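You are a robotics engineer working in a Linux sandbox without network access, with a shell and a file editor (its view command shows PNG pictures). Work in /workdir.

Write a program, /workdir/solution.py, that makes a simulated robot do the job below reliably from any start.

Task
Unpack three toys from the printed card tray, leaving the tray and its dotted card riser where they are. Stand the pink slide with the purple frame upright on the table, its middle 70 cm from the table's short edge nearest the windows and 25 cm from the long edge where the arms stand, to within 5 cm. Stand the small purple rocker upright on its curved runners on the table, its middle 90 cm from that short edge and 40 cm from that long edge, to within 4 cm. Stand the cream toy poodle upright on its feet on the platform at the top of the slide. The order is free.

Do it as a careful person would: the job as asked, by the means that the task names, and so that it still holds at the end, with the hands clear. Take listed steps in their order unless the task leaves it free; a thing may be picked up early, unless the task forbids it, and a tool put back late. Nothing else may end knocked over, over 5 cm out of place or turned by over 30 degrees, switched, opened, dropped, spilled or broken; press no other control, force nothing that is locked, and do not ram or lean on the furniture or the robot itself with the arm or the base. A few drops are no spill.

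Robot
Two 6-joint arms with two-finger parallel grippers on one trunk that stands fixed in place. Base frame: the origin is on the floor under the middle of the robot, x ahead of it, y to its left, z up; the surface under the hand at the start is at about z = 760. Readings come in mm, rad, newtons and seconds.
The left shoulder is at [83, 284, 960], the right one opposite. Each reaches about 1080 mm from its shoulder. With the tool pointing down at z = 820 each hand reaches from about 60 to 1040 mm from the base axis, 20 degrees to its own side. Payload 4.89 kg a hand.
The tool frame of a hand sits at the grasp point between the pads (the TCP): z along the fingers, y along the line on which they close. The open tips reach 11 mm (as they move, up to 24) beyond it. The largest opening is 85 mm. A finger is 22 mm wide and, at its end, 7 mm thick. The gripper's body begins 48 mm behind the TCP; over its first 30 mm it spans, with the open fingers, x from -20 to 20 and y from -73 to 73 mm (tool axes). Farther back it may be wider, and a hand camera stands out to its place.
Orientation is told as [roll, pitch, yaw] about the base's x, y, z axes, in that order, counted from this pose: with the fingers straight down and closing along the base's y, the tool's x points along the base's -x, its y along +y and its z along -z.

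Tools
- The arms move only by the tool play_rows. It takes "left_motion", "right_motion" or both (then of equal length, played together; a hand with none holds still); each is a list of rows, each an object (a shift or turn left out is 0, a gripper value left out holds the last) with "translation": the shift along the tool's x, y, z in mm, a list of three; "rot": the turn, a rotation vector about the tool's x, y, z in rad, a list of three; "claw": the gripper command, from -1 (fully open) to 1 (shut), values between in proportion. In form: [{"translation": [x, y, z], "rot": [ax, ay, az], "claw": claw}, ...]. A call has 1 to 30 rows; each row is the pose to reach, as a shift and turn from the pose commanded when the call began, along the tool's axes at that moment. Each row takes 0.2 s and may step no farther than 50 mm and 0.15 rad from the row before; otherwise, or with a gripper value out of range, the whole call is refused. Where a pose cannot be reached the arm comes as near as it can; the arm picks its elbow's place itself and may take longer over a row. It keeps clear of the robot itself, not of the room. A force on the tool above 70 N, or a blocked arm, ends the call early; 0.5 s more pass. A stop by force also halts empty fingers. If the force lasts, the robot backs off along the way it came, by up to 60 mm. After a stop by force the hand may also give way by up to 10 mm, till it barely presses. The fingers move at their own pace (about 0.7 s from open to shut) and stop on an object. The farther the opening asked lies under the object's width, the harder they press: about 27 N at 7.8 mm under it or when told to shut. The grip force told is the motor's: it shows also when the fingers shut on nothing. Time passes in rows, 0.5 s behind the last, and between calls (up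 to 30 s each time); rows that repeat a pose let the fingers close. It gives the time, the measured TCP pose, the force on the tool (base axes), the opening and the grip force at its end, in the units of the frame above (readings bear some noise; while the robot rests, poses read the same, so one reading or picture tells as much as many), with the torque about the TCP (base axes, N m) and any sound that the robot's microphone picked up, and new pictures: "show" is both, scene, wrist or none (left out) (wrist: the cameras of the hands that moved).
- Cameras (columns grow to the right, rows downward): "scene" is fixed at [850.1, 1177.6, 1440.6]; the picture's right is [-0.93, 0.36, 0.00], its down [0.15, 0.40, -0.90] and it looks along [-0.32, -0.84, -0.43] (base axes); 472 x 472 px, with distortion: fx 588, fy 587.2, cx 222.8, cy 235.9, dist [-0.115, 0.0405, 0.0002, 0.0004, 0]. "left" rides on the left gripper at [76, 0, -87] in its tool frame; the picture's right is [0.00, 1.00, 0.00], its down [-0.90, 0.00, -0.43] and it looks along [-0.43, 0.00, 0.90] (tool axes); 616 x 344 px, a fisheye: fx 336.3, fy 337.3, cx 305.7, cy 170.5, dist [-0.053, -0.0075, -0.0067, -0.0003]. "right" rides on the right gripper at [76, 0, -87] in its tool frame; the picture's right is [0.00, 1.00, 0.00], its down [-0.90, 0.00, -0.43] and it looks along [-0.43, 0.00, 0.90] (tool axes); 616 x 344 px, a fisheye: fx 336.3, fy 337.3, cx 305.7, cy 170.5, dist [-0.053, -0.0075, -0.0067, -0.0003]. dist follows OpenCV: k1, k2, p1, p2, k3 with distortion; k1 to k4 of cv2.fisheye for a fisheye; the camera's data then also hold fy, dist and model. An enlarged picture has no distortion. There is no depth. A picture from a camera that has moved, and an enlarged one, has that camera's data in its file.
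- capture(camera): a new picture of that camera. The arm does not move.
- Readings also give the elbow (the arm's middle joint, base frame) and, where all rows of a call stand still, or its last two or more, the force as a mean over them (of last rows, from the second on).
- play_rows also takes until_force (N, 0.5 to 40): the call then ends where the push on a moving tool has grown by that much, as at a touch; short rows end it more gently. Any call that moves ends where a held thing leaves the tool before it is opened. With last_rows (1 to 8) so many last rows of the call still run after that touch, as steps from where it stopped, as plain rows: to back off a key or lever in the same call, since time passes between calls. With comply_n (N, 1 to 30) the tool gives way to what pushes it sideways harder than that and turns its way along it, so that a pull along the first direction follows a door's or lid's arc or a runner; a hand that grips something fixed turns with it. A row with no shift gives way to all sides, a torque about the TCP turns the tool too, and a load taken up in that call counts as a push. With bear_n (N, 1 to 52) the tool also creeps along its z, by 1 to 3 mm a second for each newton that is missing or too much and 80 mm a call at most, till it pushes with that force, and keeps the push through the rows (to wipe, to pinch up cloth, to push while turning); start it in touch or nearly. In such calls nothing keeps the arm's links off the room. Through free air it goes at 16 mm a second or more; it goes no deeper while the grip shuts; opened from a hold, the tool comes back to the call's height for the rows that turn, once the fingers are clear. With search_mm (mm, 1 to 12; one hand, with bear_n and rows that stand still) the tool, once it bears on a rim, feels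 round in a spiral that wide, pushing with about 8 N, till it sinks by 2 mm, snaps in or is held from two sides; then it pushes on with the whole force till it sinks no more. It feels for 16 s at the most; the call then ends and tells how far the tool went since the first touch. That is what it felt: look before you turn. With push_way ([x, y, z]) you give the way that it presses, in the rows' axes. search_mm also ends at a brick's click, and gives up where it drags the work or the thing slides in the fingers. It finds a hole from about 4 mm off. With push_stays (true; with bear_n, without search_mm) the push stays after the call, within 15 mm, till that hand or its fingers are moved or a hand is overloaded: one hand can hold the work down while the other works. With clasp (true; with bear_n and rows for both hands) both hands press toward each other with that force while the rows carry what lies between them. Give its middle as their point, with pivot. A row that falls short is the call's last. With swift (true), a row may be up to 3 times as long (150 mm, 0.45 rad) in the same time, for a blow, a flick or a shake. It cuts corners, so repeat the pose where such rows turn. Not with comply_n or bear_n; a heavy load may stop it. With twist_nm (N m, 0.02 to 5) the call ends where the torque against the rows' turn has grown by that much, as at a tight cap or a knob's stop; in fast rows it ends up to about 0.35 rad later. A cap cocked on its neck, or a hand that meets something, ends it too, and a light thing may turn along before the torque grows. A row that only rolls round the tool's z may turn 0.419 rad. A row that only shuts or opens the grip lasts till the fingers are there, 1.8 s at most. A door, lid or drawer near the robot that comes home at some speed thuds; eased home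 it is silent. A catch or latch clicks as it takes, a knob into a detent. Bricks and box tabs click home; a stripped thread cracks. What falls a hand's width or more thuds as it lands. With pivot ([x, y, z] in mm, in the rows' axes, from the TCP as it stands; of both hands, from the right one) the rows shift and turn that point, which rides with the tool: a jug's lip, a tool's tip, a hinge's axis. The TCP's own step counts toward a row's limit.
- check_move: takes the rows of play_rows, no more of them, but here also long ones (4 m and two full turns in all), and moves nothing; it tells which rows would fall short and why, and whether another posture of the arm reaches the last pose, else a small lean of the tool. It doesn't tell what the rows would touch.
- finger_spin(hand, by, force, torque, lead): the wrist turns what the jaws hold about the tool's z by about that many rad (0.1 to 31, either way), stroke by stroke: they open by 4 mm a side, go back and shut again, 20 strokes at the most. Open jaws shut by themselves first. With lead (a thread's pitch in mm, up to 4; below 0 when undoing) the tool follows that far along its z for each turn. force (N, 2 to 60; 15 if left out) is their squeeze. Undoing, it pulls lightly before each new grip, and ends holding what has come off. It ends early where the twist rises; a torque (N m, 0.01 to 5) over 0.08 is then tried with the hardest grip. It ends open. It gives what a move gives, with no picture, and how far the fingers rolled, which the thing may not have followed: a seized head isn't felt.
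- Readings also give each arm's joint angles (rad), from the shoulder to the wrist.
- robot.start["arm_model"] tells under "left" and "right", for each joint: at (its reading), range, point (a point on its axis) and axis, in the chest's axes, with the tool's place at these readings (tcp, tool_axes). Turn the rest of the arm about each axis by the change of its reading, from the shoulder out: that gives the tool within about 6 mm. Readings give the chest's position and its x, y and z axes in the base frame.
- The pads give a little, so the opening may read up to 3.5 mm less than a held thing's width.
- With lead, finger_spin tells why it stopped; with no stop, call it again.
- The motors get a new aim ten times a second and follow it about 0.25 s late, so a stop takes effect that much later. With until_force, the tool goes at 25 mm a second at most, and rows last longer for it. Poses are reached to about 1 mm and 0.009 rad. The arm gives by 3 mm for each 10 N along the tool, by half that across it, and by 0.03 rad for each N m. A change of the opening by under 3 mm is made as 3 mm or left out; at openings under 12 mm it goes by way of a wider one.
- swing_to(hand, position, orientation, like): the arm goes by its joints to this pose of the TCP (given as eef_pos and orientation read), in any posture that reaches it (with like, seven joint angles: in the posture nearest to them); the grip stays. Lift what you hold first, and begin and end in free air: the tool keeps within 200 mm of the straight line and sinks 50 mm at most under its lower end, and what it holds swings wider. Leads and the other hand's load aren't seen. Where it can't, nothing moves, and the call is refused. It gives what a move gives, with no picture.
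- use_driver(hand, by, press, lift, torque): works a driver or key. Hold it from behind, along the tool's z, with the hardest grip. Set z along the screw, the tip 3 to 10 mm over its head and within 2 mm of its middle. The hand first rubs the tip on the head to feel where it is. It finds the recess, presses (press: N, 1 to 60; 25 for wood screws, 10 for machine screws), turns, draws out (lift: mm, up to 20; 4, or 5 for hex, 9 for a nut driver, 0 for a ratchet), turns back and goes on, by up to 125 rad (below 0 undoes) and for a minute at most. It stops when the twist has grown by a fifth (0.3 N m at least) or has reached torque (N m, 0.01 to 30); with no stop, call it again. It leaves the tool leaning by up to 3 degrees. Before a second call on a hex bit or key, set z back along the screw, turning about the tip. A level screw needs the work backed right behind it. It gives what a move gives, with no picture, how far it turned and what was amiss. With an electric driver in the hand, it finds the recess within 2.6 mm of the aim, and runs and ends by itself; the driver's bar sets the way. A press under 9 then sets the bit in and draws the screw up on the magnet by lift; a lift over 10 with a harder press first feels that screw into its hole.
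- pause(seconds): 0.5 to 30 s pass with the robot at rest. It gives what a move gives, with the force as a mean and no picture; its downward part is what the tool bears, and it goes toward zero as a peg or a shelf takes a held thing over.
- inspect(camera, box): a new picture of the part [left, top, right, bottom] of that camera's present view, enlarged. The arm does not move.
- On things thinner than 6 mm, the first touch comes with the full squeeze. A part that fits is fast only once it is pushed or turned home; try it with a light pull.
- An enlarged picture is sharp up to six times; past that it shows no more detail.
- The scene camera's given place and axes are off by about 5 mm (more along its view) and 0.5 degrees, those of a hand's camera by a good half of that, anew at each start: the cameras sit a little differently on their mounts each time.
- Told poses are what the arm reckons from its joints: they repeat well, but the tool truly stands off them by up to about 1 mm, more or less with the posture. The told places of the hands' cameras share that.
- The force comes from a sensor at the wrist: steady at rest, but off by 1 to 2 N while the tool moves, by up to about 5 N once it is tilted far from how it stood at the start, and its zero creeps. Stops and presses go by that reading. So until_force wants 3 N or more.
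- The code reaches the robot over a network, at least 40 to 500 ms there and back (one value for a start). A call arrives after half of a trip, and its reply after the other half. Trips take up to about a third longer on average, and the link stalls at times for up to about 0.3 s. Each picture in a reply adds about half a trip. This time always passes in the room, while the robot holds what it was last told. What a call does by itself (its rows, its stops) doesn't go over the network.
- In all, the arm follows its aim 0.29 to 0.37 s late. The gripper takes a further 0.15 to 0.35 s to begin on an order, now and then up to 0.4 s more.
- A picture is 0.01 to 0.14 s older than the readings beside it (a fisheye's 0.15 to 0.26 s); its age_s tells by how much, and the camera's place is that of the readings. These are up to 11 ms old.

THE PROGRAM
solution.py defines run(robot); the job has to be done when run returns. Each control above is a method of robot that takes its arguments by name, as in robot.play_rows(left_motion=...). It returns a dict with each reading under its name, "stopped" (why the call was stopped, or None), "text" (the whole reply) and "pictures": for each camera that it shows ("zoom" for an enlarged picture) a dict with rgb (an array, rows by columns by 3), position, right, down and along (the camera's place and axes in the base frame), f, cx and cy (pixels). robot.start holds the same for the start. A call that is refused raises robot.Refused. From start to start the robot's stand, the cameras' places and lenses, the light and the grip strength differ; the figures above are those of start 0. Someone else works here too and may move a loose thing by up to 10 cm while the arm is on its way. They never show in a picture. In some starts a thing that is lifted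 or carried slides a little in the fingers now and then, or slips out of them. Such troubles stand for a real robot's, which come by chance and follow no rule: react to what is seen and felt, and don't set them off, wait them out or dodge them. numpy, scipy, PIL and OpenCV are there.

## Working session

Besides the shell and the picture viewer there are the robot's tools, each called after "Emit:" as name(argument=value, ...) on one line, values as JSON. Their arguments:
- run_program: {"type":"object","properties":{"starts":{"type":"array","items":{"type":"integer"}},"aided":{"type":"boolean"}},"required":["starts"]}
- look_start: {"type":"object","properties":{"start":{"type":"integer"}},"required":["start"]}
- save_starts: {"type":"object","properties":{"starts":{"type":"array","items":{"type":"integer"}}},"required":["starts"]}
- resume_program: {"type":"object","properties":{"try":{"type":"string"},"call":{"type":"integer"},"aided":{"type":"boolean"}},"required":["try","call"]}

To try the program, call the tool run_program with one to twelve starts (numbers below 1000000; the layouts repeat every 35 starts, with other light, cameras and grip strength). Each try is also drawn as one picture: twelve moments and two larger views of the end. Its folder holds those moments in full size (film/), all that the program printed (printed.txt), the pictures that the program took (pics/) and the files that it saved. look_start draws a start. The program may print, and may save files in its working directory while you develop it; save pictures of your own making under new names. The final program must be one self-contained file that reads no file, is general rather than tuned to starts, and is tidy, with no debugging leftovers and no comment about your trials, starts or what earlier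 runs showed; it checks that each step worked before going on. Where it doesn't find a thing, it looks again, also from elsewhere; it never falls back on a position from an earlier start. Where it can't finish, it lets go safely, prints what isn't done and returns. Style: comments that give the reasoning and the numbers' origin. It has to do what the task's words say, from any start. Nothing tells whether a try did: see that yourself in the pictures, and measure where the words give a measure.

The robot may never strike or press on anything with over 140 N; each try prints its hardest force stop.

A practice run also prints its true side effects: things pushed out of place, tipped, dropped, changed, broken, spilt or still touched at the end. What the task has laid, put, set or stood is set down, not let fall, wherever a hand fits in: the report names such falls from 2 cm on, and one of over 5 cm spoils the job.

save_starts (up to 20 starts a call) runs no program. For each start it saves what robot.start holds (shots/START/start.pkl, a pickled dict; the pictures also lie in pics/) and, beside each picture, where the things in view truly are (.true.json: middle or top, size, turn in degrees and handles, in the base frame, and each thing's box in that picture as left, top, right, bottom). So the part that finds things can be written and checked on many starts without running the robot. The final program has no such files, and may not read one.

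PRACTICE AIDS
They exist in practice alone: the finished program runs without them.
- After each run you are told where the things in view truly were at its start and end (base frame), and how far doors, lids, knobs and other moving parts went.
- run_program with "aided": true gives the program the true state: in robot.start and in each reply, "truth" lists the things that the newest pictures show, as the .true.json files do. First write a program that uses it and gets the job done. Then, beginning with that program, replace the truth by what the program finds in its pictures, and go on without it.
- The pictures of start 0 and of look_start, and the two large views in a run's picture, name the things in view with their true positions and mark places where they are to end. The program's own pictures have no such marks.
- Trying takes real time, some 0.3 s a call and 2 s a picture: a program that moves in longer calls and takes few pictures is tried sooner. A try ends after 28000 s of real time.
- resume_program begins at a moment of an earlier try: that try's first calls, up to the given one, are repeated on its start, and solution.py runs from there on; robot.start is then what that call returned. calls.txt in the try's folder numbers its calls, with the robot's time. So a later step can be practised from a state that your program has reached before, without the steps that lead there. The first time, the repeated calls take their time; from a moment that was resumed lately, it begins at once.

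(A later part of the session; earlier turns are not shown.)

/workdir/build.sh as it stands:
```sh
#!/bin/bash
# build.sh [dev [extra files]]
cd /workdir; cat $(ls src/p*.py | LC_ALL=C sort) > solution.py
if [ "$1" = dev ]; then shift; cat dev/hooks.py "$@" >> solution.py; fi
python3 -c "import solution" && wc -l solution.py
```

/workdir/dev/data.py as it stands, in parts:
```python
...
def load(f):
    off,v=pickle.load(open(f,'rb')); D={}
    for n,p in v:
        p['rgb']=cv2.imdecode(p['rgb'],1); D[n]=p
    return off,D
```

```bash
cd /workdir; python3 - <<'E'
from PIL import Image, ImageDraw
import glob
names=['130_zoom','159_zoom','187_zoom','192_zoom','196_zoom','199_zoom','227_zoom','238_zoom','243_zoom','247_right','251_right','256_zoom']
W,H=460,260
im=Image.new('RGB',(W*3,H*4))
for i,n in enumerate(names):
    p=Image.open(f'runs/041_start701/pics/{n}.png').convert('RGB'); p.thumbnail((W,H))
    ImageDraw.Draw(p).text((4,4),n,fill=(255,0,0)); im.paste(p,((i%3)*W,(i//3)*H))
im.save('/tmp/m.png')
E
```

```text
(no output)
```

View /tmp/m.png

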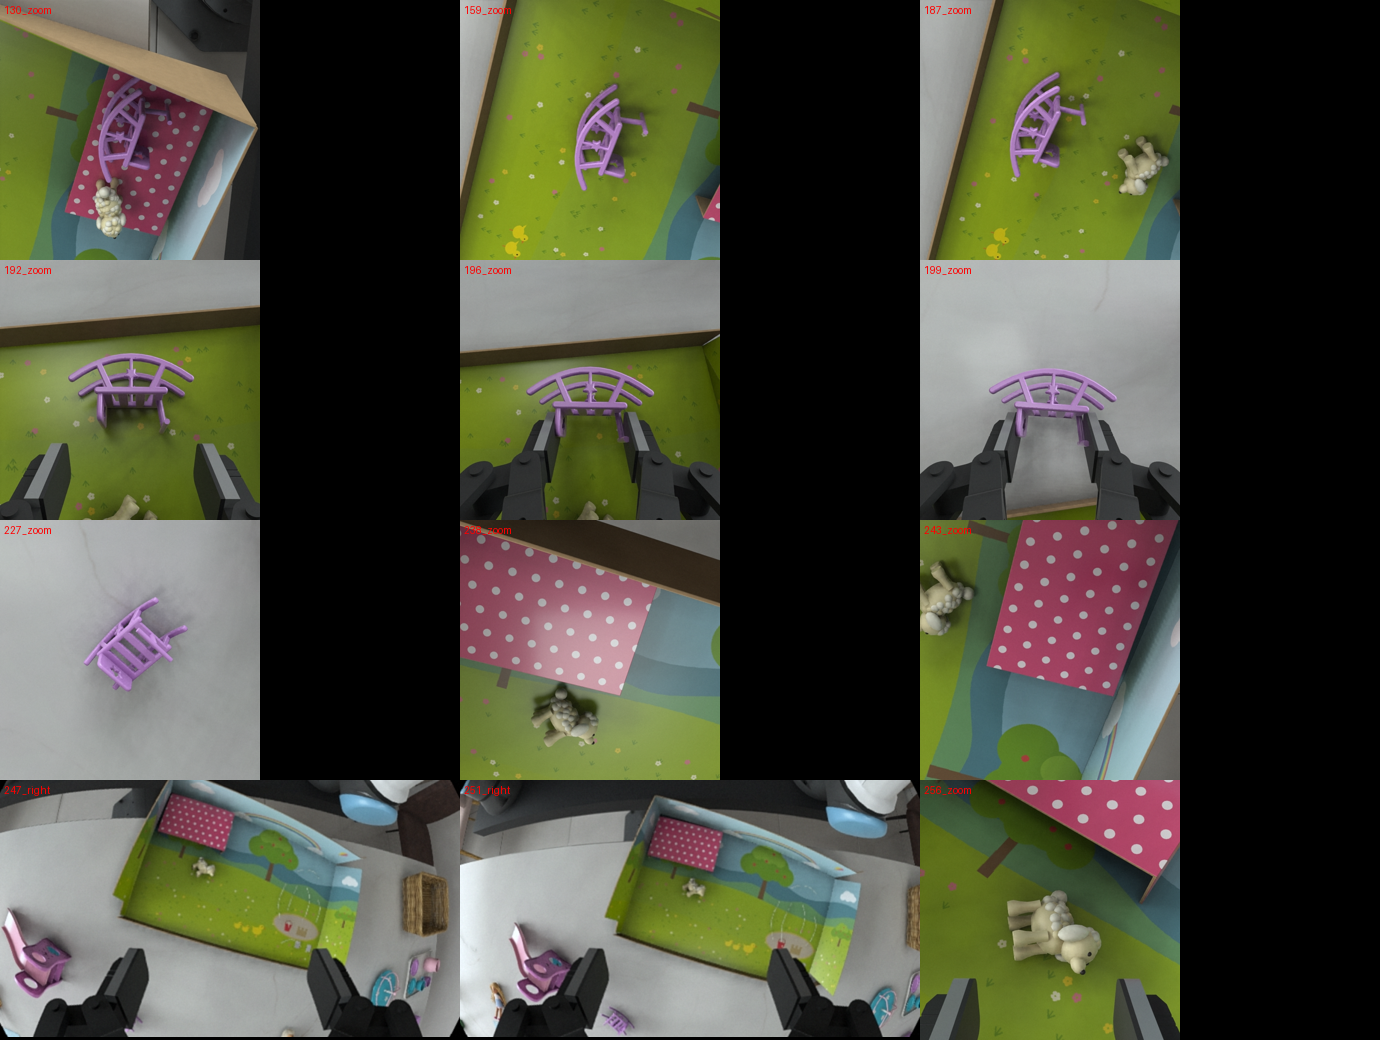

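```bash
cd /workdir; python3 - <<'E'
from PIL import Image, ImageDraw
import glob
names=['135_zoom','139_zoom','149_zoom','155_zoom','164_zoom','168_zoom','177_zoom','183_zoom']
W,H=340,340
im=Image.new('RGB',(W*4,H*2))
for i,n in enumerate(names):
    p=Image.open(f'runs/041_start701/pics/{n}.png').convert('RGB'); p.thumbnail((W,H))
    ImageDraw.Draw(p).text((4,4),n,fill=(255,0,0)); im.paste(p,((i%4)*W,(i//4)*H))
im.save('/tmp/m.png')
E
cat > solution.py <<'E'
def run(robot):
    s = robot.start
    print({k: s.get(k) for k in ('clock', 'stopped', 'stops so far', 'right_eef_pos', 'right_orientation', 'right_wrist_force', 'right_width', 'right_grip_force')})
    robot.capture(camera='scene')
    robot.capture(camera='right')
E
```

```text
(no output)
```

View /tmp/m.png

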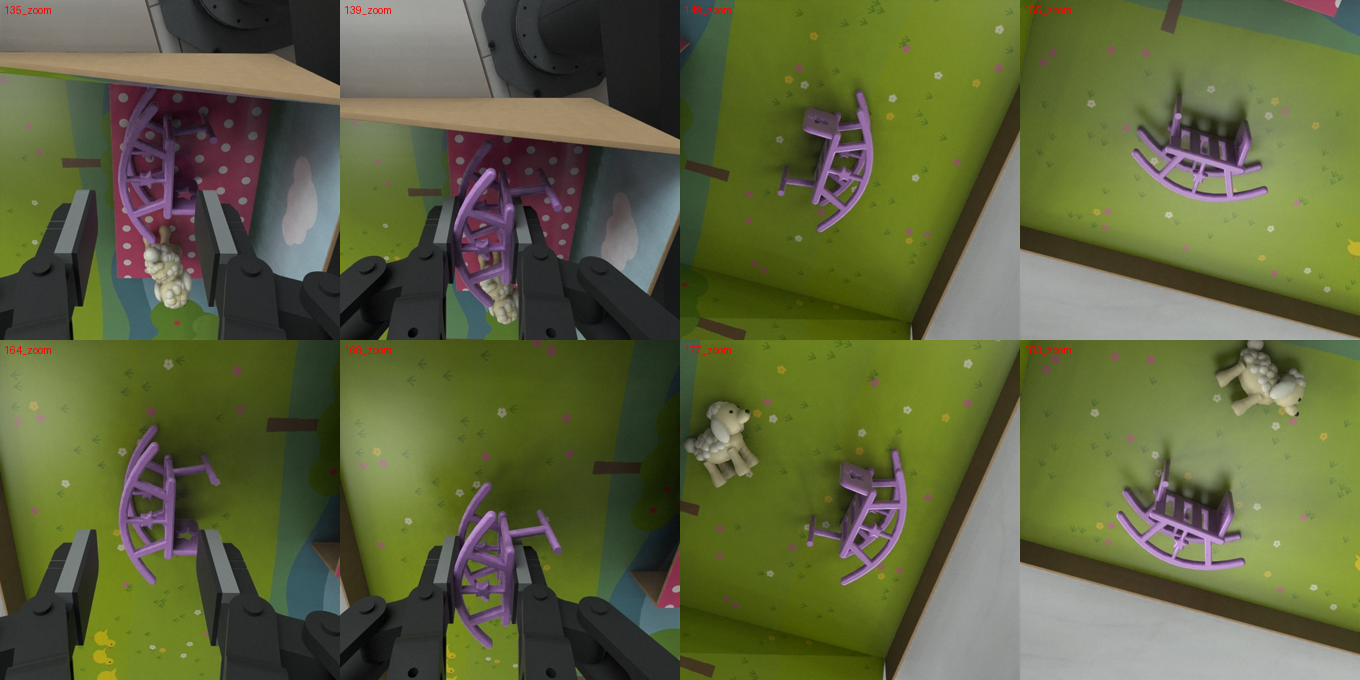

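Emit:
resume_program(try="041_start701", call=139)

```text
start 701: the program ran to its end; ended at 248 s after 2 calls; force stops 0; side effects: none; picture: runs/045_start701/film.png
truly, at the start (base frame, mm): toy rocker middle [260.0, 70.0, 809.0], turned 72.0 degrees; marble table centre top [680.0, 60.0, 760.0], turned 90.0 degrees; toy slide middle [388.0, 98.0, 794.0], turned 72.0 degrees; marble table window end top [600.0, -480.0, 760.0], turned 90.0 degrees; toy poodle middle [278.0, 136.0, 811.0], turned -80.0 degrees; slide platform top [390.0, 161.0, 794.0], turned 72.0 degrees; blue dress doll left leg middle [697.0, -442.0, 784.0], turned to 37.0 degrees (shut 0.0, open 90.0); blue dress doll left arm middle [659.0, -434.0, 769.0], turned to -18.9 degrees (shut 0.0, open 170.0); blue dress doll head middle [623.0, -450.0, 774.0], turned to 0.9 degrees (shut 0.0, open 50.0); blue dress doll left hair lock end middle [663.0, -430.0, 763.0], turned to -0.0 degrees (shut 0.0, open 130.0); blue dress doll left hair lock middle [643.0, -436.0, 762.0], turned to 0.0 degrees (shut 0.0, open 80.0); blue dress doll middle [660.0, -450.0, 773.0], turned 90.0 degrees; blue dress doll right leg middle [696.0, -458.0, 785.0], turned to 39.0 degrees (shut 0.0, open 90.0); blue dress doll right arm middle [659.0, -466.0, 769.0], turned to -18.7 degrees (shut 0.0, open 170.0); cut plastic tie middle [511.0, 321.0, 765.0], turned 90.0 degrees; tray front flap middle [513.0, 169.0, 771.0], turned to 14.0 degrees (shut 0.0, open 85.0)
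truly, at the end (base frame, mm): toy rocker middle [446.0, 85.0, 780.0], turned 91.0 degrees; marble table centre top [680.0, 60.0, 760.0], turned 90.0 degrees; toy slide middle [502.0, -260.0, 829.0], turned 59.0 degrees; marble table window end top [600.0, -480.0, 760.0], turned 90.0 degrees; toy poodle middle [278.0, 137.0, 811.0], turned -80.0 degrees; slide platform top [534.0, -208.0, 847.0], turned 59.0 degrees; tray front flap middle [513.0, 169.0, 771.0], turned to 14.0 degrees (shut 0.0, open 85.0); printed card tray middle [377.0, 203.0, 808.0], turned 72.0 degrees; dotted card riser middle [256.0, 103.0, 777.0], turned 72.0 degrees; cut plastic tie middle [418.0, 297.0, 765.0], turned 90.0 degrees; cut plastic tie middle [511.0, 321.0, 765.0], turned 90.0 degrees; cut plastic tie middle [429.0, 324.0, 765.0], turned 90.0 degrees; cut plastic tie middle [423.0, 359.0, 765.0], turned 90.0 degrees; cut plastic tie middle [443.0, 390.0, 765.0], turned 90.0 degrees; cut plastic tie middle [349.0, 370.0, 765.0], turned 90.0 degrees; tray front tab middle [573.0, 402.0, 774.0], turned to 38.0 degrees (shut 0.0, open 85.0)
truly, parts that move: blue dress doll left leg turns from 0 (shut) to 90 (open) degrees: 37 at the start, 37 to 37 on the way, 37 at the end; blue dress doll left arm turns from 0 (shut) to 170 (open) degrees: -18.9 at the start, -18.9 to -18.9 on the way, -18.9 at the end; blue dress doll head turns from 0 (shut) to 50 (open) degrees: 0.9 at the start, 0.9 to 0.9 on the way, 0.9 at the end; blue dress doll left hair lock end turns from 0 (shut) to 130 (open) degrees: -0 at the start, -0 to -0 on the way, -0 at the end; blue dress doll left hair lock turns from 0 (shut) to 80 (open) degrees: 0 at the start, 0 to 0 on the way, 0 at the end; blue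 dress doll right leg turns from 0 (shut) to 90 (open) degrees: 39 at the start, 39 to 39 on the way, 39 at the end; blue dress doll right arm turns from 0 (shut) to 170 (open) degrees: -18.7 at the start, -18.7 to -18.7 on the way, -18.7 at the end; tray front flap turns from 0 (shut) to 85 (open) degrees: 14 at the start, 14 to 14 on the way, 14 at the end
{'clock': 247.3, 'stopped': 'stopped in row 8 (right hand): the held thing left the tool; the commanded pose is now the measured one', 'stops so far': None, 'right_eef_pos': [500.6, 54.3, 830.1], 'right_orientation': [-0.002, 0.002, 1.258], 'right_wrist_force': [-0.1, 0.0, -0.1], 'right_width': 0.0, 'right_grip_force': 17.4}
```

Emit:
resume_program(try="042_start701", call=162)

```text
start 701: the program ran to its end; ended at 294 s after 2 calls; force stops 0; side effects: rocker was dropped, not set down; picture: runs/046_start701/film.png
truly, at the start (base frame, mm): toy rocker middle [260.0, 70.0, 809.0], turned 72.0 degrees; marble table centre top [680.0, 60.0, 760.0], turned 90.0 degrees; toy slide middle [388.0, 98.0, 794.0], turned 72.0 degrees; marble table window end top [600.0, -480.0, 760.0], turned 90.0 degrees; toy poodle middle [278.0, 136.0, 811.0], turned -80.0 degrees; slide platform top [390.0, 161.0, 794.0], turned 72.0 degrees; blue dress doll left leg middle [697.0, -442.0, 784.0], turned to 37.0 degrees (shut 0.0, open 90.0); blue dress doll left arm middle [659.0, -434.0, 769.0], turned to -18.9 degrees (shut 0.0, open 170.0); blue dress doll head middle [623.0, -450.0, 774.0], turned to 0.9 degrees (shut 0.0, open 50.0); blue dress doll left hair lock end middle [663.0, -430.0, 763.0], turned to -0.0 degrees (shut 0.0, open 130.0); blue dress doll left hair lock middle [643.0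, -436.0, 762.0], turned to 0.0 degrees (shut 0.0, open 80.0); blue dress doll middle [660.0, -450.0, 773.0], turned 90.0 degrees; blue dress doll right leg middle [696.0, -458.0, 785.0], turned to 39.0 degrees (shut 0.0, open 90.0); blue dress doll right arm middle [659.0, -466.0, 769.0], turned to -18.7 degrees (shut 0.0, open 170.0); cut plastic tie middle [511.0, 321.0, 765.0], turned 90.0 degrees; tray front flap middle [513.0, 169.0, 771.0], turned to 14.0 degrees (shut 0.0, open 85.0)
truly, at the end (base frame, mm): toy rocker middle [808.0, -217.0, 777.0], turned -18.0 degrees; marble table centre top [680.0, 60.0, 760.0], turned 90.0 degrees; toy slide middle [502.0, -260.0, 829.0], turned 59.0 degrees; marble table window end top [600.0, -480.0, 760.0], turned 90.0 degrees; slide platform top [534.0, -208.0, 847.0], turned 59.0 degrees; tray front flap middle [513.0, 169.0, 771.0], turned to 14.0 degrees (shut 0.0, open 85.0); printed card tray middle [377.0, 203.0, 808.0], turned 72.0 degrees; cut plastic tie middle [418.0, 297.0, 765.0], turned 90.0 degrees; dotted card riser middle [256.0, 103.0, 777.0], turned 72.0 degrees; cut plastic tie middle [511.0, 321.0, 765.0], turned 90.0 degrees; cut plastic tie middle [429.0, 324.0, 765.0], turned 90.0 degrees; cut plastic tie middle [423.0, 359.0, 765.0], turned 90.0 degrees; big doll head middle [746.0, 322.0, 775.0], turned to -0.0 degrees (shut 0.0, open 50.0); cut plastic tie middle [443.0, 390.0, 765.0], turned 90.0 degrees; tray front tab middle [573.0, 402.0, 774.0], turned to 38.0 degrees (shut 0.0, open 85.0); cut plastic tie middle [349.0, 370.0, 765.0], turned 90.0 degrees
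truly, parts that move: blue dress doll left leg turns from 0 (shut) to 90 (open) degrees: 37 at the start, 37 to 37 on the way, 37 at the end; blue dress doll left arm turns from 0 (shut) to 170 (open) degrees: -18.9 at the start, -18.9 to -18.9 on the way, -18.9 at the end; blue dress doll head turns from 0 (shut) to 50 (open) degrees: 0.9 at the start, 0.9 to 0.9 on the way, 0.9 at the end; blue dress doll left hair lock end turns from 0 (shut) to 130 (open) degrees: -0 at the start, -0 to -0 on the way, -0 at the end; blue dress doll left hair lock turns from 0 (shut) to 80 (open) degrees: 0 at the start, 0 to 0 on the way, 0 at the end; blue dress doll right leg turns from 0 (shut) to 90 (open) degrees: 39 at the start, 39 to 39 on the way, 39 at the end; blue dress doll right arm turns from 0 (shut) to 170 (open) degrees: -18.7 at the start, -18.7 to -18.7 on the way, -18.7 at the end; tray front flap turns from 0 (shut) to 85 (open) degrees: 14 at the start, 14 to 14 on the way, 14 at the end
{'clock': 293.4, 'stopped': None, 'stops so far': None, 'right_eef_pos': [524.4, 47.2, 800.7], 'right_orientation': [-0.003, 0.696, 2.702], 'right_wrist_force': [1.0, 0.8, -2.2], 'right_width': 0.0, 'right_grip_force': 18.3}
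```

```bash
cd /workdir; ./build.sh dev; cat dev/hooks.py | head -80; cat dev/lg.sh
```

```text
1717 solution.py


# ======================= DEV ONLY =======================
import pickle, time, traceback
LOG, VIEWS, TRUTH, CLOCK = [], [], {}, [0]
HT = {'slide': 138, 'rocker': 45, 'poodle': 38}
np.set_printoptions(precision=1, suppress=True, linewidth=200)
def log(*a): LOG.append('%6.1f ' % CLOCK[0] + ' '.join(str(x) for x in a))
def yaw_of(R): return round(np.degrees(np.arctan2(R[1, 0], R[0, 0])))
def versus(toy, pose):
    if pose is None: return 'NONE'
    c = placed(pose, UP * HT[toy.name] / 2); o = '%s y%d t%d' % (c.round().astype(int), yaw_of(pose[1]), angle(pose[1][:, 2], UP))
    t = TRUTH.get('toy ' + toy.name)
    if t: o += ' | err %s y%+d t%d/%d' % ((c - t['centre']).round().astype(int), (yaw_of(pose[1]) - t['yaw'] + 90) % 180 - 90, angle(pose[1][:, 2], UP), t['tilt'])
    return o
class Spy:
    def __init__(s, robot): s.r, s.start, s.Refused, s.n = robot, robot.start, robot.Refused, 0
    def __getattr__(s, name):
        def call(**k):
            r = getattr(s.r, name)(**k); s.n += 1
            CLOCK[0] = r.get('clock', CLOCK[0])
            for t in r.get('truth') or []: TRUTH[t['name']] = t
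            if r.get('stopped'): log('   #%d stop:' % s.n, r['stopped'][:60], 'F', r.get('right_wrist_force'), 'at', r.get('right_eef_pos'))
            if name == 'check_move' and 'fall short' in r['text']: log('   check:', r['text'][r['text'].find('fall short'):][:110].replace('\n', ' '))
            if name == 'play_rows':
                for l in r['text'].split('\n'):
                    if 'reach' in l or 'sound' in l.lower() or 'heard' in l: log('   #%d' % s.n, l[:130])
            return r
        return call
COST = [0]
def wrap(cls, name, after):
    f = getattr(cls, name)
    def g(self, *a, **k):
        t0 = time.process_time(); r = f(self, *a, **k); after(self, r, time.process_time() - t0, *a); return r
    setattr(cls, name, g)
def keep(arm, v, dt, *a):
    v.no = len(VIEWS); p = dict(v.picture); p['rgb'] = cv2.imencode('.png', p['rgb'])[1]
    VIEWS.append(dict(picture=p, tool=v.tool, width=v.width, mount=arm.mount, clock=CLOCK[0],
                      truth={n: t for n, t in TRUTH.items() if n.startswith(('toy', 'dotted', 'printed'))}))
CALLS = []
def note(kind, sc, toy, views, *extra):
    CALLS.append(dict(kind=kind, toy=toy.name, views=[getattr(v, 'no', None) for v in views], poses={t.name: p for t, p in sc.poses.items()}, white=sc.white, extra=extra))
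    return '@%d' % (len(CALLS) - 1)
_refine = refine
def refine(*a, **k):
    r = _refine(*a, **k); COST[0] = r[1]; return r
def site_no(toy, site): return ([id(s) for s in toy.sites] + [id(site)]).index(id(site))
wrap(Arm, 'view', keep)
wrap(Arm, 'grip', lambda s, r, dt, w: log('  grip', w, '->', s.width, s.reading['right_grip_force'], 'z', s.pose[0][2]))
wrap(Scene, 'identify', lambda s, r, dt, toy, views, place: log(' identify', note('identify', s, toy, views, place), toy.name, len(views), 'c%.2f' % COST[0], versus(toy, r) if r is not None else 'NONE at %s' % place))
wrap(Scene, 'confirm', lambda s, r, dt, toy, view: log(' confirm', note('confirm', s, toy, [view]), toy.name, 'c%.2f' % COST[0], versus(toy, r)))
wrap(Scene, 'in_hand', lambda s, r, dt, toy, view, held, site: log('  in_hand', note('in_hand', s, toy, [view], held, tuple(site)), 'same' if r is held else 'CHANGED', 'w', view.width, versus(toy, compose(view.tool, r))))
wrap(Scene, 'find_corner', lambda s, r, dt, *a: log('corner', r and (s.corner[0], round(np.degrees(np.arctan2(s.corner[1][1, 0], s.corner[1][0, 0])), 1))))
wrap(Scene, 'find_tray', lambda s, r, dt, *a: log('tray', r, [(s.poses[t][0][:2], yaw_of(s.poses[t][1]), TRUTH.get(n, {}).get('centre')) for t, n in ((TRAY, 'printed card tray'), (RISER, 'dotted card riser')) if t in s.poses]))
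wrap(Job, 'pick', lambda s, r, dt, toy, g: log('PICK', toy.name, 'site', site_no(toy, g.site), 'w%.1f' % g.site.width, 'y', (g.site.closing * 10).round(), 'z', (g.tool[1][:, 2] * 10).round(), 'x', (g.tool[1][:, 0] * 10).round(), 'c%.1f' % g.cost, r))
wrap(Job, 'move', lambda s, r, dt, toy: r or log('NO MOVE', toy.name))
wrap(Job, 'replan', lambda s, r, dt, pl, g: log('  replan', versus(pl.toy, r[0]).split('|')[0]))
wrap(Job, 'lower', lambda s, r, dt, toy, g, b: log('SET', toy.name, r, versus(toy, compose(s.arm.pose, inverse(g.tool))).split('|')[0]))
wrap(Job, 'go', lambda s, r, dt, goal, *a: r or log('   no go', goal[0], yaw_of(-goal[1])))
wrap(Arm, 'unfold', lambda s, r, dt: r and log('UNFOLD', s.pose[0]))
_run, _init, JOB = run, Job.__init__, []
def init(s, robot): _init(s, robot); JOB.append(s)
Job.__init__ = init
def run(robot):
    try: _run(Spy(robot))
    except Exception: log(traceback.format_exc()); print(traceback.format_exc()[-700:])
    log('end cpu %.0f' % time.process_time())
    open('log.txt', 'w').write('\n'.join(LOG) + '\n')
    pickle.dump(dict(views=VIEWS, calls=CALLS, clutter=JOB[0].scene.clutter), open('rec.pkl', 'wb'))
#!/bin/bash
# lg.sh runprefix : condensed logs
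for d in /workdir/runs/$1*; do echo "== $(basename $d)"; grep -v -E "no go|check:|  grip [1-9]|corner|^ *[0-9.]+ tray True" $d/log.txt | sed -E 's/stop: stopped in row [0-9]+ \(right hand\): the force on the tool changed?/touch/; s/  +/ /g' | cut -c1-${2:-130}; done
```

Emit:
run_program(starts=[701])

```text
start 701: the program ran to its end; ended at 485 s after 260 calls; force stops 0; side effects: none; picture: runs/047_start701/film.png
truly, at the start (base frame, mm): toy rocker middle [260.0, 70.0, 809.0], turned 72.0 degrees; marble table centre top [680.0, 60.0, 760.0], turned 90.0 degrees; toy slide middle [388.0, 98.0, 794.0], turned 72.0 degrees; marble table window end top [600.0, -480.0, 760.0], turned 90.0 degrees; toy poodle middle [278.0, 136.0, 811.0], turned -80.0 degrees; slide platform top [390.0, 161.0, 794.0], turned 72.0 degrees; blue dress doll left leg middle [697.0, -442.0, 784.0], turned to 37.0 degrees (shut 0.0, open 90.0); blue dress doll left arm middle [659.0, -434.0, 769.0], turned to -18.9 degrees (shut 0.0, open 170.0); blue dress doll head middle [623.0, -450.0, 774.0], turned to 0.9 degrees (shut 0.0, open 50.0); blue dress doll left hair lock end middle [663.0, -430.0, 763.0], turned to -0.0 degrees (shut 0.0, open 130.0); blue dress doll left hair lock middle [643.0, -436.0, 762.0], turned to 0.0 degrees (shut 0.0, open 80.0); blue dress doll middle [660.0, -450.0, 773.0], turned 90.0 degrees; blue dress doll right leg middle [696.0, -458.0, 785.0], turned to 39.0 degrees (shut 0.0, open 90.0); blue dress doll right arm middle [659.0, -466.0, 769.0], turned to -18.7 degrees (shut 0.0, open 170.0); cut plastic tie middle [511.0, 321.0, 765.0], turned 90.0 degrees; tray front flap middle [513.0, 169.0, 771.0], turned to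 14.0 degrees (shut 0.0, open 85.0)
truly, at the end (base frame, mm): toy rocker middle [647.0, -48.0, 783.0], turned 60.0 degrees; marble table centre top [680.0, 60.0, 760.0], turned 90.0 degrees; toy slide middle [494.0, -259.0, 829.0], turned 43.0 degrees; marble table window end top [600.0, -480.0, 760.0], turned 90.0 degrees; toy poodle middle [538.0, -218.0, 865.0], turned -138.0 degrees; slide platform top [539.0, -218.0, 847.0], turned 43.0 degrees; blue dress doll head middle [623.0, -450.0, 774.0], turned to 0.9 degrees (shut 0.0, open 50.0); blue dress doll left arm middle [659.0, -434.0, 769.0], turned to -18.9 degrees (shut 0.0, open 170.0); blue dress doll left hair lock middle [643.0, -436.0, 762.0], turned to 0.0 degrees (shut 0.0, open 80.0); blue dress doll left hair lock end middle [663.0, -430.0, 763.0], turned to -0.0 degrees (shut 0.0, open 130.0); blue dress doll left leg middle [697.0, -442.0, 784.0], turned to 37.0 degrees (shut 0.0, open 90.0); blue dress doll middle [660.0, -450.0, 773.0], turned 90.0 degrees; blue dress doll right leg middle [696.0, -458.0, 785.0], turned to 39.0 degrees (shut 0.0, open 90.0); blue dress doll right arm middle [659.0, -466.0, 769.0], turned to -18.7 degrees (shut 0.0, open 170.0); blue dress doll right hair lock middle [643.0, -470.0, 762.0], turned to -0.0 degrees (shut 0.0, open 80.0); blue dress doll right hair lock end middle [665.0, -484.0, 763.0], turned to 0.0 degrees (shut 0.0, open 130.0)
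truly, parts that move: blue dress doll left leg turns from 0 (shut) to 90 (open) degrees: 37 at the start, 37 to 37 on the way, 37 at the end; blue dress doll left arm turns from 0 (shut) to 170 (open) degrees: -18.9 at the start, -18.9 to -18.9 on the way, -18.9 at the end; blue dress doll head turns from 0 (shut) to 50 (open) degrees: 0.9 at the start, 0.9 to 0.9 on the way, 0.9 at the end; blue dress doll left hair lock end turns from 0 (shut) to 130 (open) degrees: -0 at the start, -0 to -0 on the way, -0 at the end; blue dress doll left hair lock turns from 0 (shut) to 80 (open) degrees: 0 at the start, 0 to 0 on the way, 0 at the end; blue dress doll right leg turns from 0 (shut) to 90 (open) degrees: 39 at the start, 39 to 39 on the way, 39 at the end; blue dress doll right arm turns from 0 (shut) to 170 (open) degrees: -18.7 at the start, -18.7 to -18.7 on the way, -18.7 at the end; tray front flap turns from 0 (shut) to 85 (open) degrees: 14 at the start, 14 to 14 on the way, 14 at the end
All three toys stand where they should.
```

```bash
cd /workdir; cat > solution.py <<'E'
def run(robot):
    s = robot.start
    print({k: s.get(k) for k in ('clock', 'stopped', 'stops so far', 'right_eef_pos', 'right_orientation', 'right_wrist_force', 'right_width', 'right_grip_force')})
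E
python3 - <<'E'
import json,glob,os
import numpy as np
for f in sorted(glob.glob('/workdir/runs/041_start701/pics/*.json')):
    n=int(os.path.basename(f)[:3])
    if 125<=n<=272:
        d=json.load(open(f)); print(os.path.basename(f), {k:(np.round(v,2).tolist() if isinstance(v,list) else v) for k,v in d.items() if k in('position','along','clock','time')})
E
ls runs/041_start701/film runs/042_start701 runs/042_start701/film
```

```text
126_zoom.json {'position': [121.4, 69.7, 1108.6], 'along': [0.43, -0.0, -0.9]}
130_zoom.json {'position': [262.4, -70.6, 1108.1], 'along': [-0.0, 0.43, -0.9]}
135_zoom.json {'position': [246.8, -7.2, 959.0], 'along': [0.13, 0.41, -0.9]}
139_zoom.json {'position': [245.9, -6.2, 932.5], 'along': [0.13, 0.41, -0.9]}
149_zoom.json {'position': [405.7, 225.2, 1081.5], 'along': [-0.0, -0.43, -0.91]}
155_zoom.json {'position': [264.7, 85.2, 1080.8], 'along': [0.43, -0.0, -0.9]}
159_zoom.json {'position': [405.8, -55.1, 1080.9], 'along': [0.0, 0.43, -0.9]}
164_zoom.json {'position': [378.8, 15.6, 928.6], 'along': [0.13, 0.41, -0.9]}
168_zoom.json {'position': [378.0, 17.1, 898.0], 'along': [0.14, 0.41, -0.9]}
177_zoom.json {'position': [423.8, 222.5, 1080.8], 'along': [0.0, -0.43, -0.9]}
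183_zoom.json {'position': [283.6, 82.0, 1080.9], 'along': [0.43, -0.0, -0.9]}
187_zoom.json {'position': [423.8, -58.4, 1081.3], 'along': [-0.0, 0.43, -0.9]}
192_zoom.json {'position': [378.1, 100.5, 947.6], 'along': [0.24, -0.1, -0.97]}
196_zoom.json {'position': [407.4, 88.7, 927.0], 'along': [0.24, -0.1, -0.97]}
199_zoom.json {'position': [544.7, 42.2, 929.2], 'along': [0.1, -0.12, -0.99]}
201_zoom.json {'position': [620.3, 11.4, 926.4], 'along': [-0.28, -0.09, -0.95]}
203_zoom.json {'position': [682.0, -37.1, 902.1], 'along': [-0.6, 0.1, -0.8]}
205_zoom.json {'position': [725.0, -92.2, 862.7], 'along': [-0.75, 0.38, -0.54]}
207_zoom.json {'position': [743.8, -144.4, 821.6], 'along': [-0.68, 0.68, -0.26]}
218_zoom.json {'position': [651.8, 87.8, 1080.1], 'along': [0.0, -0.43, -0.9]}
223_zoom.json {'position': [512.1, -53.2, 1080.7], 'along': [0.43, 0.0, -0.9]}
227_zoom.json {'position': [651.8, -193.7, 1080.3], 'along': [0.0, 0.43, -0.9]}
233_zoom.json {'position': [279.7, 275.4, 1110.0], 'along': [0.0, -0.43, -0.9]}
238_zoom.json {'position': [139.4, 136.1, 1111.3], 'along': [0.43, -0.0, -0.9]}
243_zoom.json {'position': [279.4, -4.7, 1109.8], 'along': [-0.0, 0.43, -0.9]}
247_right.json {'position': [431.0, 24.6, 1250.4], 'along': [0.0, 0.29, -0.96]}
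251_right.json {'position': [390.7, 101.9, 1280.1], 'along': [0.01, 0.01, -1.0]}
256_zoom.json {'position': [412.2, 136.6, 942.8], 'along': [-0.31, -0.11, -0.94]}
262_zoom.json {'position': [346.3, 255.4, 1074.7], 'along': [0.0, -0.43, -0.9]}
268_zoom.json {'position': [206.1, 115.7, 1075.2], 'along': [0.43, -0.0, -0.9]}
272_zoom.json {'position': [346.5, -25.5, 1075.1], 'along': [0.0, 0.43, -0.9]}
runs/041_start701/film:
00_0s.png
01_24s.png
02_58s.png
03_89s.png
04_117s.png
05_151s.png
06_211s.png
07_265s.png
08_329s.png
09_411s.png
10_572s.png
11_645s.png

runs/042_start701:
calls.txt
film
film.png
pics
printed.txt
solution.py

runs/042_start701/film:
00_0s.png
01_24s.png
02_42s.png
03_66s.png
04_97s.png
05_128s.png
06_151s.png
07_190s.png
08_238s.png
09_296s.png
10_347s.png
11_395s.png
```

Emit:
resume_program(try="041_start701", call=146)

```text
start 701: the program ran to its end; ended at 266 s after 0 calls; force stops 0; side effects: rocker was dropped, not set down; picture: runs/048_start701/film.png
truly, at the start (base frame, mm): toy rocker middle [260.0, 70.0, 809.0], turned 72.0 degrees; marble table centre top [680.0, 60.0, 760.0], turned 90.0 degrees; toy slide middle [388.0, 98.0, 794.0], turned 72.0 degrees; marble table window end top [600.0, -480.0, 760.0], turned 90.0 degrees; toy poodle middle [278.0, 136.0, 811.0], turned -80.0 degrees; slide platform top [390.0, 161.0, 794.0], turned 72.0 degrees; blue dress doll left leg middle [697.0, -442.0, 784.0], turned to 37.0 degrees (shut 0.0, open 90.0); blue dress doll left arm middle [659.0, -434.0, 769.0], turned to -18.9 degrees (shut 0.0, open 170.0); blue dress doll head middle [623.0, -450.0, 774.0], turned to 0.9 degrees (shut 0.0, open 50.0); blue dress doll left hair lock end middle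 [663.0, -430.0, 763.0], turned to -0.0 degrees (shut 0.0, open 130.0); blue dress doll left hair lock middle [643.0, -436.0, 762.0], turned to 0.0 degrees (shut 0.0, open 80.0); blue dress doll middle [660.0, -450.0, 773.0], turned 90.0 degrees; blue dress doll right leg middle [696.0, -458.0, 785.0], turned to 39.0 degrees (shut 0.0, open 90.0); blue dress doll right arm middle [659.0, -466.0, 769.0], turned to -18.7 degrees (shut 0.0, open 170.0); cut plastic tie middle [511.0, 321.0, 765.0], turned 90.0 degrees; tray front flap middle [513.0, 169.0, 771.0], turned to 14.0 degrees (shut 0.0, open 85.0)
truly, at the end (base frame, mm): toy rocker middle [808.0, -217.0, 777.0], turned -18.0 degrees; marble table centre top [680.0, 60.0, 760.0], turned 90.0 degrees; toy slide middle [502.0, -260.0, 829.0], turned 59.0 degrees; marble table window end top [600.0, -480.0, 760.0], turned 90.0 degrees; toy poodle middle [278.0, 137.0, 811.0], turned -80.0 degrees; slide platform top [534.0, -208.0, 847.0], turned 59.0 degrees; tray front flap middle [513.0, 169.0, 771.0], turned to 14.0 degrees (shut 0.0, open 85.0); printed card tray middle [377.0, 203.0, 808.0], turned 72.0 degrees; cut plastic tie middle [511.0, 321.0, 765.0], turned 90.0 degrees; cut plastic tie middle [418.0, 297.0, 765.0], turned 90.0 degrees; cut plastic tie middle [429.0, 324.0, 765.0], turned 90.0 degrees; dotted card riser middle [256.0, 103.0, 777.0], turned 72.0 degrees; cut plastic tie middle [423.0, 359.0, 765.0], turned 90.0 degrees; big doll head middle [746.0, 322.0, 775.0], turned to -0.0 degrees (shut 0.0, open 50.0); red dress doll head middle [873.0, 220.0, 870.0], turned to 0.3 degrees (shut 0.0, open 50.0); tray front tab middle [573.0, 402.0, 774.0], turned to 38.0 degrees (shut 0.0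, open 85.0)
truly, parts that move: blue dress doll left leg turns from 0 (shut) to 90 (open) degrees: 37 at the start, 37 to 37 on the way, 37 at the end; blue dress doll left arm turns from 0 (shut) to 170 (open) degrees: -18.9 at the start, -18.9 to -18.9 on the way, -18.9 at the end; blue dress doll head turns from 0 (shut) to 50 (open) degrees: 0.9 at the start, 0.9 to 0.9 on the way, 0.9 at the end; blue dress doll left hair lock end turns from 0 (shut) to 130 (open) degrees: -0 at the start, -0 to -0 on the way, -0 at the end; blue dress doll left hair lock turns from 0 (shut) to 80 (open) degrees: 0 at the start, 0 to 0 on the way, 0 at the end; blue dress doll right leg turns from 0 (shut) to 90 (open) degrees: 39 at the start, 39 to 39 on the way, 39 at the end; blue dress doll right arm turns from 0 (shut) to 170 (open) degrees: -18.7 at the start, -18.7 to -18.7 on the way, -18.7 at the end; tray front flap turns from 0 (shut) to 85 (open) degrees: 14 at the start, 14 to 14 on the way, 14 at the end
{'clock': 265.4, 'stopped': None, 'stops so far': None, 'right_eef_pos': [545.3, 102.3, 984.3], 'right_orientation': [-0.004, 0.002, -1.602], 'right_wrist_force': [0.4, -0.5, 0.1], 'right_width': 85.1, 'right_grip_force': 0.0}
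```

Emit:
resume_program(try="041_start701", call=141, aided=true)

```text
start 701: the program ran to its end; ended at 252 s after 0 calls; force stops 0; side effects: rocker is still touched; picture: runs/049_start701/film.png
truly, at the start (base frame, mm): toy rocker middle [260.0, 70.0, 809.0], turned 72.0 degrees; marble table centre top [680.0, 60.0, 760.0], turned 90.0 degrees; toy slide middle [388.0, 98.0, 794.0], turned 72.0 degrees; marble table window end top [600.0, -480.0, 760.0], turned 90.0 degrees; toy poodle middle [278.0, 136.0, 811.0], turned -80.0 degrees; slide platform top [390.0, 161.0, 794.0], turned 72.0 degrees; blue dress doll left leg middle [697.0, -442.0, 784.0], turned to 37.0 degrees (shut 0.0, open 90.0); blue dress doll left arm middle [659.0, -434.0, 769.0], turned to -18.9 degrees (shut 0.0, open 170.0); blue dress doll head middle [623.0, -450.0, 774.0], turned to 0.9 degrees (shut 0.0, open 50.0); blue dress doll left hair lock end middle [663.0, -430.0, 763.0], turned to -0.0 degrees (shut 0.0, open 130.0); blue dress doll left hair lock middle [643.0, -436.0, 762.0], turned to 0.0 degrees (shut 0.0, open 80.0); blue dress doll middle [660.0, -450.0, 773.0], turned 90.0 degrees; blue dress doll right leg middle [696.0, -458.0, 785.0], turned to 39.0 degrees (shut 0.0, open 90.0); blue dress doll right arm middle [659.0, -466.0, 769.0], turned to -18.7 degrees (shut 0.0, open 170.0); cut plastic tie middle [511.0, 321.0, 765.0], turned 90.0 degrees; tray front flap middle [513.0, 169.0, 771.0], turned to 14.0 degrees (shut 0.0, open 85.0)
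truly, at the end (base frame, mm): toy rocker middle [541.0, 39.0, 977.0], turned 70.0 degrees; marble table centre top [680.0, 60.0, 760.0], turned 90.0 degrees; toy slide middle [502.0, -260.0, 829.0], turned 59.0 degrees; marble table window end top [600.0, -480.0, 760.0], turned 90.0 degrees; toy poodle middle [278.0, 137.0, 811.0], turned -80.0 degrees; slide platform top [534.0, -208.0, 847.0], turned 59.0 degrees; tray front flap middle [513.0, 169.0, 771.0], turned to 14.0 degrees (shut 0.0, open 85.0); printed card tray middle [377.0, 203.0, 808.0], turned 72.0 degrees; dotted card riser middle [256.0, 103.0, 777.0], turned 72.0 degrees; cut plastic tie middle [418.0, 297.0, 765.0], turned 90.0 degrees; cut plastic tie middle [511.0, 321.0, 765.0], turned 90.0 degrees; cut plastic tie middle [429.0, 324.0, 765.0], turned 90.0 degrees; red dress doll head middle [873.0, 220.0, 870.0], turned to 0.3 degrees (shut 0.0, open 50.0); red dress doll right arm middle [895.0, 207.0, 876.0], turned to 45.5 degrees (shut 0.0, open 170.0); red dress doll middle [889.0, 208.0, 858.0], turned 84.0 degrees; big doll head middle [746.0, 322.0, 775.0], turned to -0.0 degrees (shut 0.0, open 50.0)
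truly, parts that move: blue dress doll left leg turns from 0 (shut) to 90 (open) degrees: 37 at the start, 37 to 37 on the way, 37 at the end; blue dress doll left arm turns from 0 (shut) to 170 (open) degrees: -18.9 at the start, -18.9 to -18.9 on the way, -18.9 at the end; blue dress doll head turns from 0 (shut) to 50 (open) degrees: 0.9 at the start, 0.9 to 0.9 on the way, 0.9 at the end; blue dress doll left hair lock end turns from 0 (shut) to 130 (open) degrees: -0 at the start, -0 to -0 on the way, -0 at the end; blue dress doll left hair lock turns from 0 (shut) to 80 (open) degrees: 0 at the start, 0 to 0 on the way, 0 at the end; blue dress doll right leg turns from 0 (shut) to 90 (open) degrees: 39 at the start, 39 to 39 on the way, 39 at the end; blue dress doll right arm turns from 0 (shut) to 170 (open) degrees: -18.7 at the start, -18.7 to -18.7 on the way, -18.7 at the end; tray front flap turns from 0 (shut) to 85 (open) degrees: 14 at the start, 14 to 14 on the way, 14 at the end
{'clock': 251.7, 'stopped': None, 'stops so far': None, 'right_eef_pos': [549.8, 34.6, 988.4], 'right_orientation': [0.002, -0.005, 1.225], 'right_wrist_force': [0.4, 0.1, -0.7], 'right_width': 25.5, 'right_grip_force': 23.8}
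```

View /workdir/runs/042_start701/film.png

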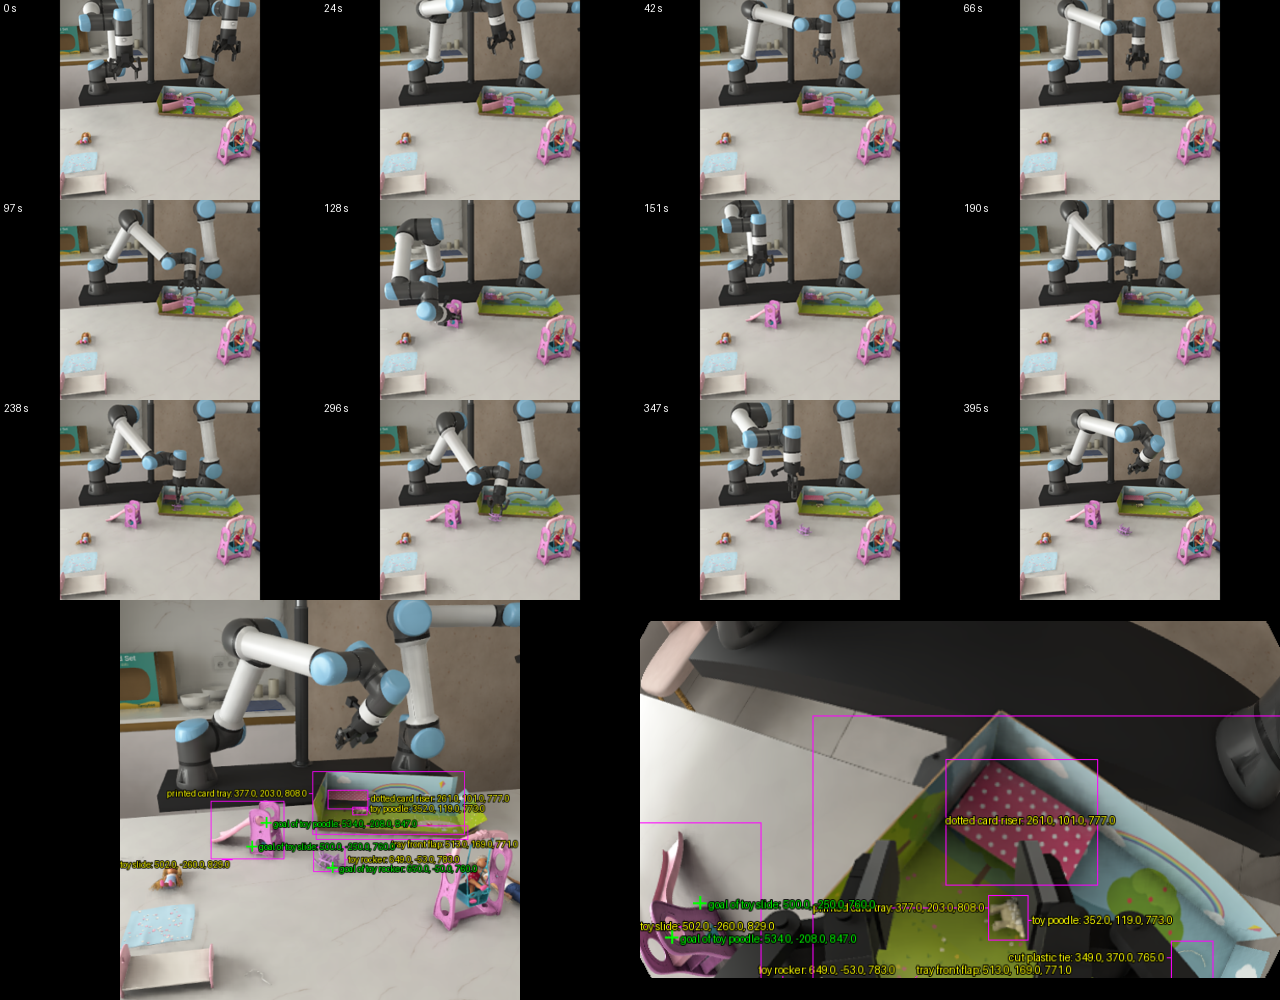

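```bash
cd /workdir; for d in runs/04[2-9]*; do echo $d $(stat -c '%y' $d/solution.py $d/film.png | cut -c12-19 | tr '\n' ' ') $(wc -l < $d/calls.txt); done; for r in 041 042 044 045 048; do echo $r $(sed -n '110,146p' runs/${r}_start701/calls.txt | awk '{print $2}' | tr '\n' ' '); done; grep -n "def carry" -A75 src/*.py | cut -d- -f3- | head -150
```

```text
runs/042_start701 21:23:37 00:00:00 221
runs/043_start701 21:30:45 00:00:00 116
runs/044_start701 21:34:36 00:00:00 162
runs/045_start701 21:37:46 00:00:00 141
runs/046_start701 21:39:45 00:00:00 164
runs/047_start701 21:41:19 00:00:00 260
runs/048_start701 21:51:04 00:00:00 146
runs/049_start701 21:52:33 00:00:00 141
041 193.4 195.0 196.5 196.7 200.1 201.1 203.4 203.7 204.9 211.0 217.1 217.2 217.5 218.8 224.8 226.5 226.7 227.0 228.2 232.5 232.6 234.8 234.9 238.3 238.6 241.8 243.5 244.8 244.9 246.7 247.7 250.0 250.2 251.5 257.5 263.6 263.7
042 193.4 195.0 196.5 196.7 200.1 201.1 203.4 203.7 204.9 211.0 217.1 217.2 217.5 218.8 224.8 226.5 226.7 227.0 228.2 232.5 232.6 234.8 234.9 238.3 238.6 241.8 243.5 244.8 244.9 246.7 247.7 250.0 250.2 251.5 257.5 263.6 263.7
044 193.4 195.0 196.5 196.7 200.1 201.1 203.4 203.7 204.9 211.0 217.1 217.2 217.5 218.8 224.8 226.5 226.7 227.0 228.2 232.5 232.6 234.8 234.9 238.3 238.6 241.8 243.5 244.8 244.9 248.4 249.4 251.7 251.9 253.2 259.2 265.3 265.4
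045 193.4 195.0 196.5 196.7 200.1 201.1 203.4 203.7 204.9 211.0 217.1 217.2 217.5 218.8 224.8 226.5 226.7 227.0 228.2 232.5 232.6 234.8 234.9 238.3 238.6 241.8 243.5 244.8 244.9 247.3 247.5 247.7
048 193.4 195.0 196.5 196.7 200.1 201.1 203.4 203.7 204.9 211.0 217.1 217.2 217.5 218.8 224.8 226.5 226.7 227.0 228.2 232.5 232.6 234.8 234.9 238.3 238.6 241.8 243.5 244.8 244.9 248.4 249.4 251.7 251.9 253.2 259.2 265.3 265.4
src/p8.py:209:    def carry(self, planner, grasp, place, way):
        """Lift, go in short legs, and see after each how the toy sits in the fingers."""
        scene, arm, toy, site, width = self.scene, self.arm, planner.toy, grasp.site, self.arm.width
        self.fallen.add(toy)                                       # till it is felt to stand
        for legs in range(40):
            length = 6 if legs else 1
            went, way, held = arm.follow(way[:length], 20), way[length:], inverse(grasp.tool)
            scene.poses[toy] = compose(arm.pose, held)
            if not went:
                arm.grip(0)                                        # fingers that have lost it take a while to shut
            if arm.width < site.width / 4:
                self.misses[toy, kind(site)] += 0.5
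                self.last_seen[toy] = np.r_[scene.middle(toy)[:2], scene.support(scene.middle(toy)) + 20]
                self.holding = None
                del scene.poses[toy]
                return
            # In the hand's shade the poodle has no telling colour; but it cannot tilt unless the opening shrinks.
            seen = held if toy is POODLE else scene.in_hand(
                toy, arm.view() if toy is SLIDE else arm.view(scene.middle(toy), toy.radius + 35), held, site)
            astray = not went or abs(arm.width - width) > 3.5
            if astray or legs > 15:                                # settle for the nearest bare table
                planner.goals, width = [], arm.width
            if astray or seen is not held:
                grasp = grasp._replace(tool=inverse(seen))
                place, way = self.replan(planner, grasp)
            if not way and place is not None and scene.support(placed(place, toy.middle)) > TABLE_Z + 50:
                hover = arm.pose
                if self.platform_stands(place) and (self.lower(toy, grasp, 8) or arm.width < site.width / 4):
                    break
                # The slide may now be anywhere within 10 cm: keep over all that and stand the poodle aside.
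                arm.follow([hover], 15)
                anywhere = [*scene.middle(SLIDE)[:2], TABLE_Z + 138 - 200, 200]
                planner.goals, planner.relief = [], scene.relief(toy, anywhere)
                place, way = self.replan(planner, grasp)
            if not way:
                self.lower(toy, grasp, 30)
                break
        scene.poses[toy] = compose(arm.pose, inverse(grasp.tool))
        self.last_seen[toy] = scene.middle(toy)
        self.let_go()

    def replan(self, planner, grasp):
        """A new place and the way there.  If no rest suits the hold, the toy is put down as it hangs."""
        arm, toy = self.arm, planner.toy
        now = compose(arm.pose, inverse(grasp.tool))
        as_it_hangs = [shifted(now, (spot - placed(now, toy.middle)) * [1, 1, 0] - UP * (now[0][2] - TABLE_Z))
                       for spot in planner.free_spots()]
        fitting = (place for stage in planner.stages(now) for _, place in planner.placings(arm.pose, grasp, stage)[:4])
        for place in itertools.chain(fitting, as_it_hangs):
            way = planner.way(arm.pose, grasp, place)
            if way and arm.may_go(way, way_out(place, grasp)):
                return place, way
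        return None, []

    def platform_stands(self, place):
        seen = self.scene.confirm(SLIDE, self.arm.view())
        return seen is not None and np.linalg.norm(placed(seen, PLATFORM) - place[0]) < 7

    def lower(self, toy, grasp, beyond):
        """Down till the toy bears on something, at most so far beyond where it should.  True if it
        does, still held, and no more than 16 mm early: a toy can slide that far in the fingers."""
        arm, start = self.arm, self.arm.pose
        drop = self.scene.relief(toy).room_for_balls(toy.at(compose(start, inverse(grasp.tool))))
        stands = (self.feel_down(drop + beyond) and start[0][2] - arm.pose[0][2] > drop - 16
                  and arm.width > grasp.site.width / 4 and 'left the tool' not in arm.reading['text'])
        if stands:
            self.fallen.discard(toy)
        return stands

    def feel_down(self, depth):
        """Rows of 1.5 mm keep the push at the touch near 10 N, in spite of the arm's lag."""
        return not self.arm.follow([shifted(self.arm.pose, -depth * UP)], 1.5, until_force=4)

    def let_go(self):
        self.arm.grip(min(max(self.holding.opening, self.arm.width + 14), 85))
        self.holding = None
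```

```bash
cd /workdir; ./build.sh; cmp solution.py /tmp/solution_clean_041.py && echo same
```

```text
1648 solution.py
same
```

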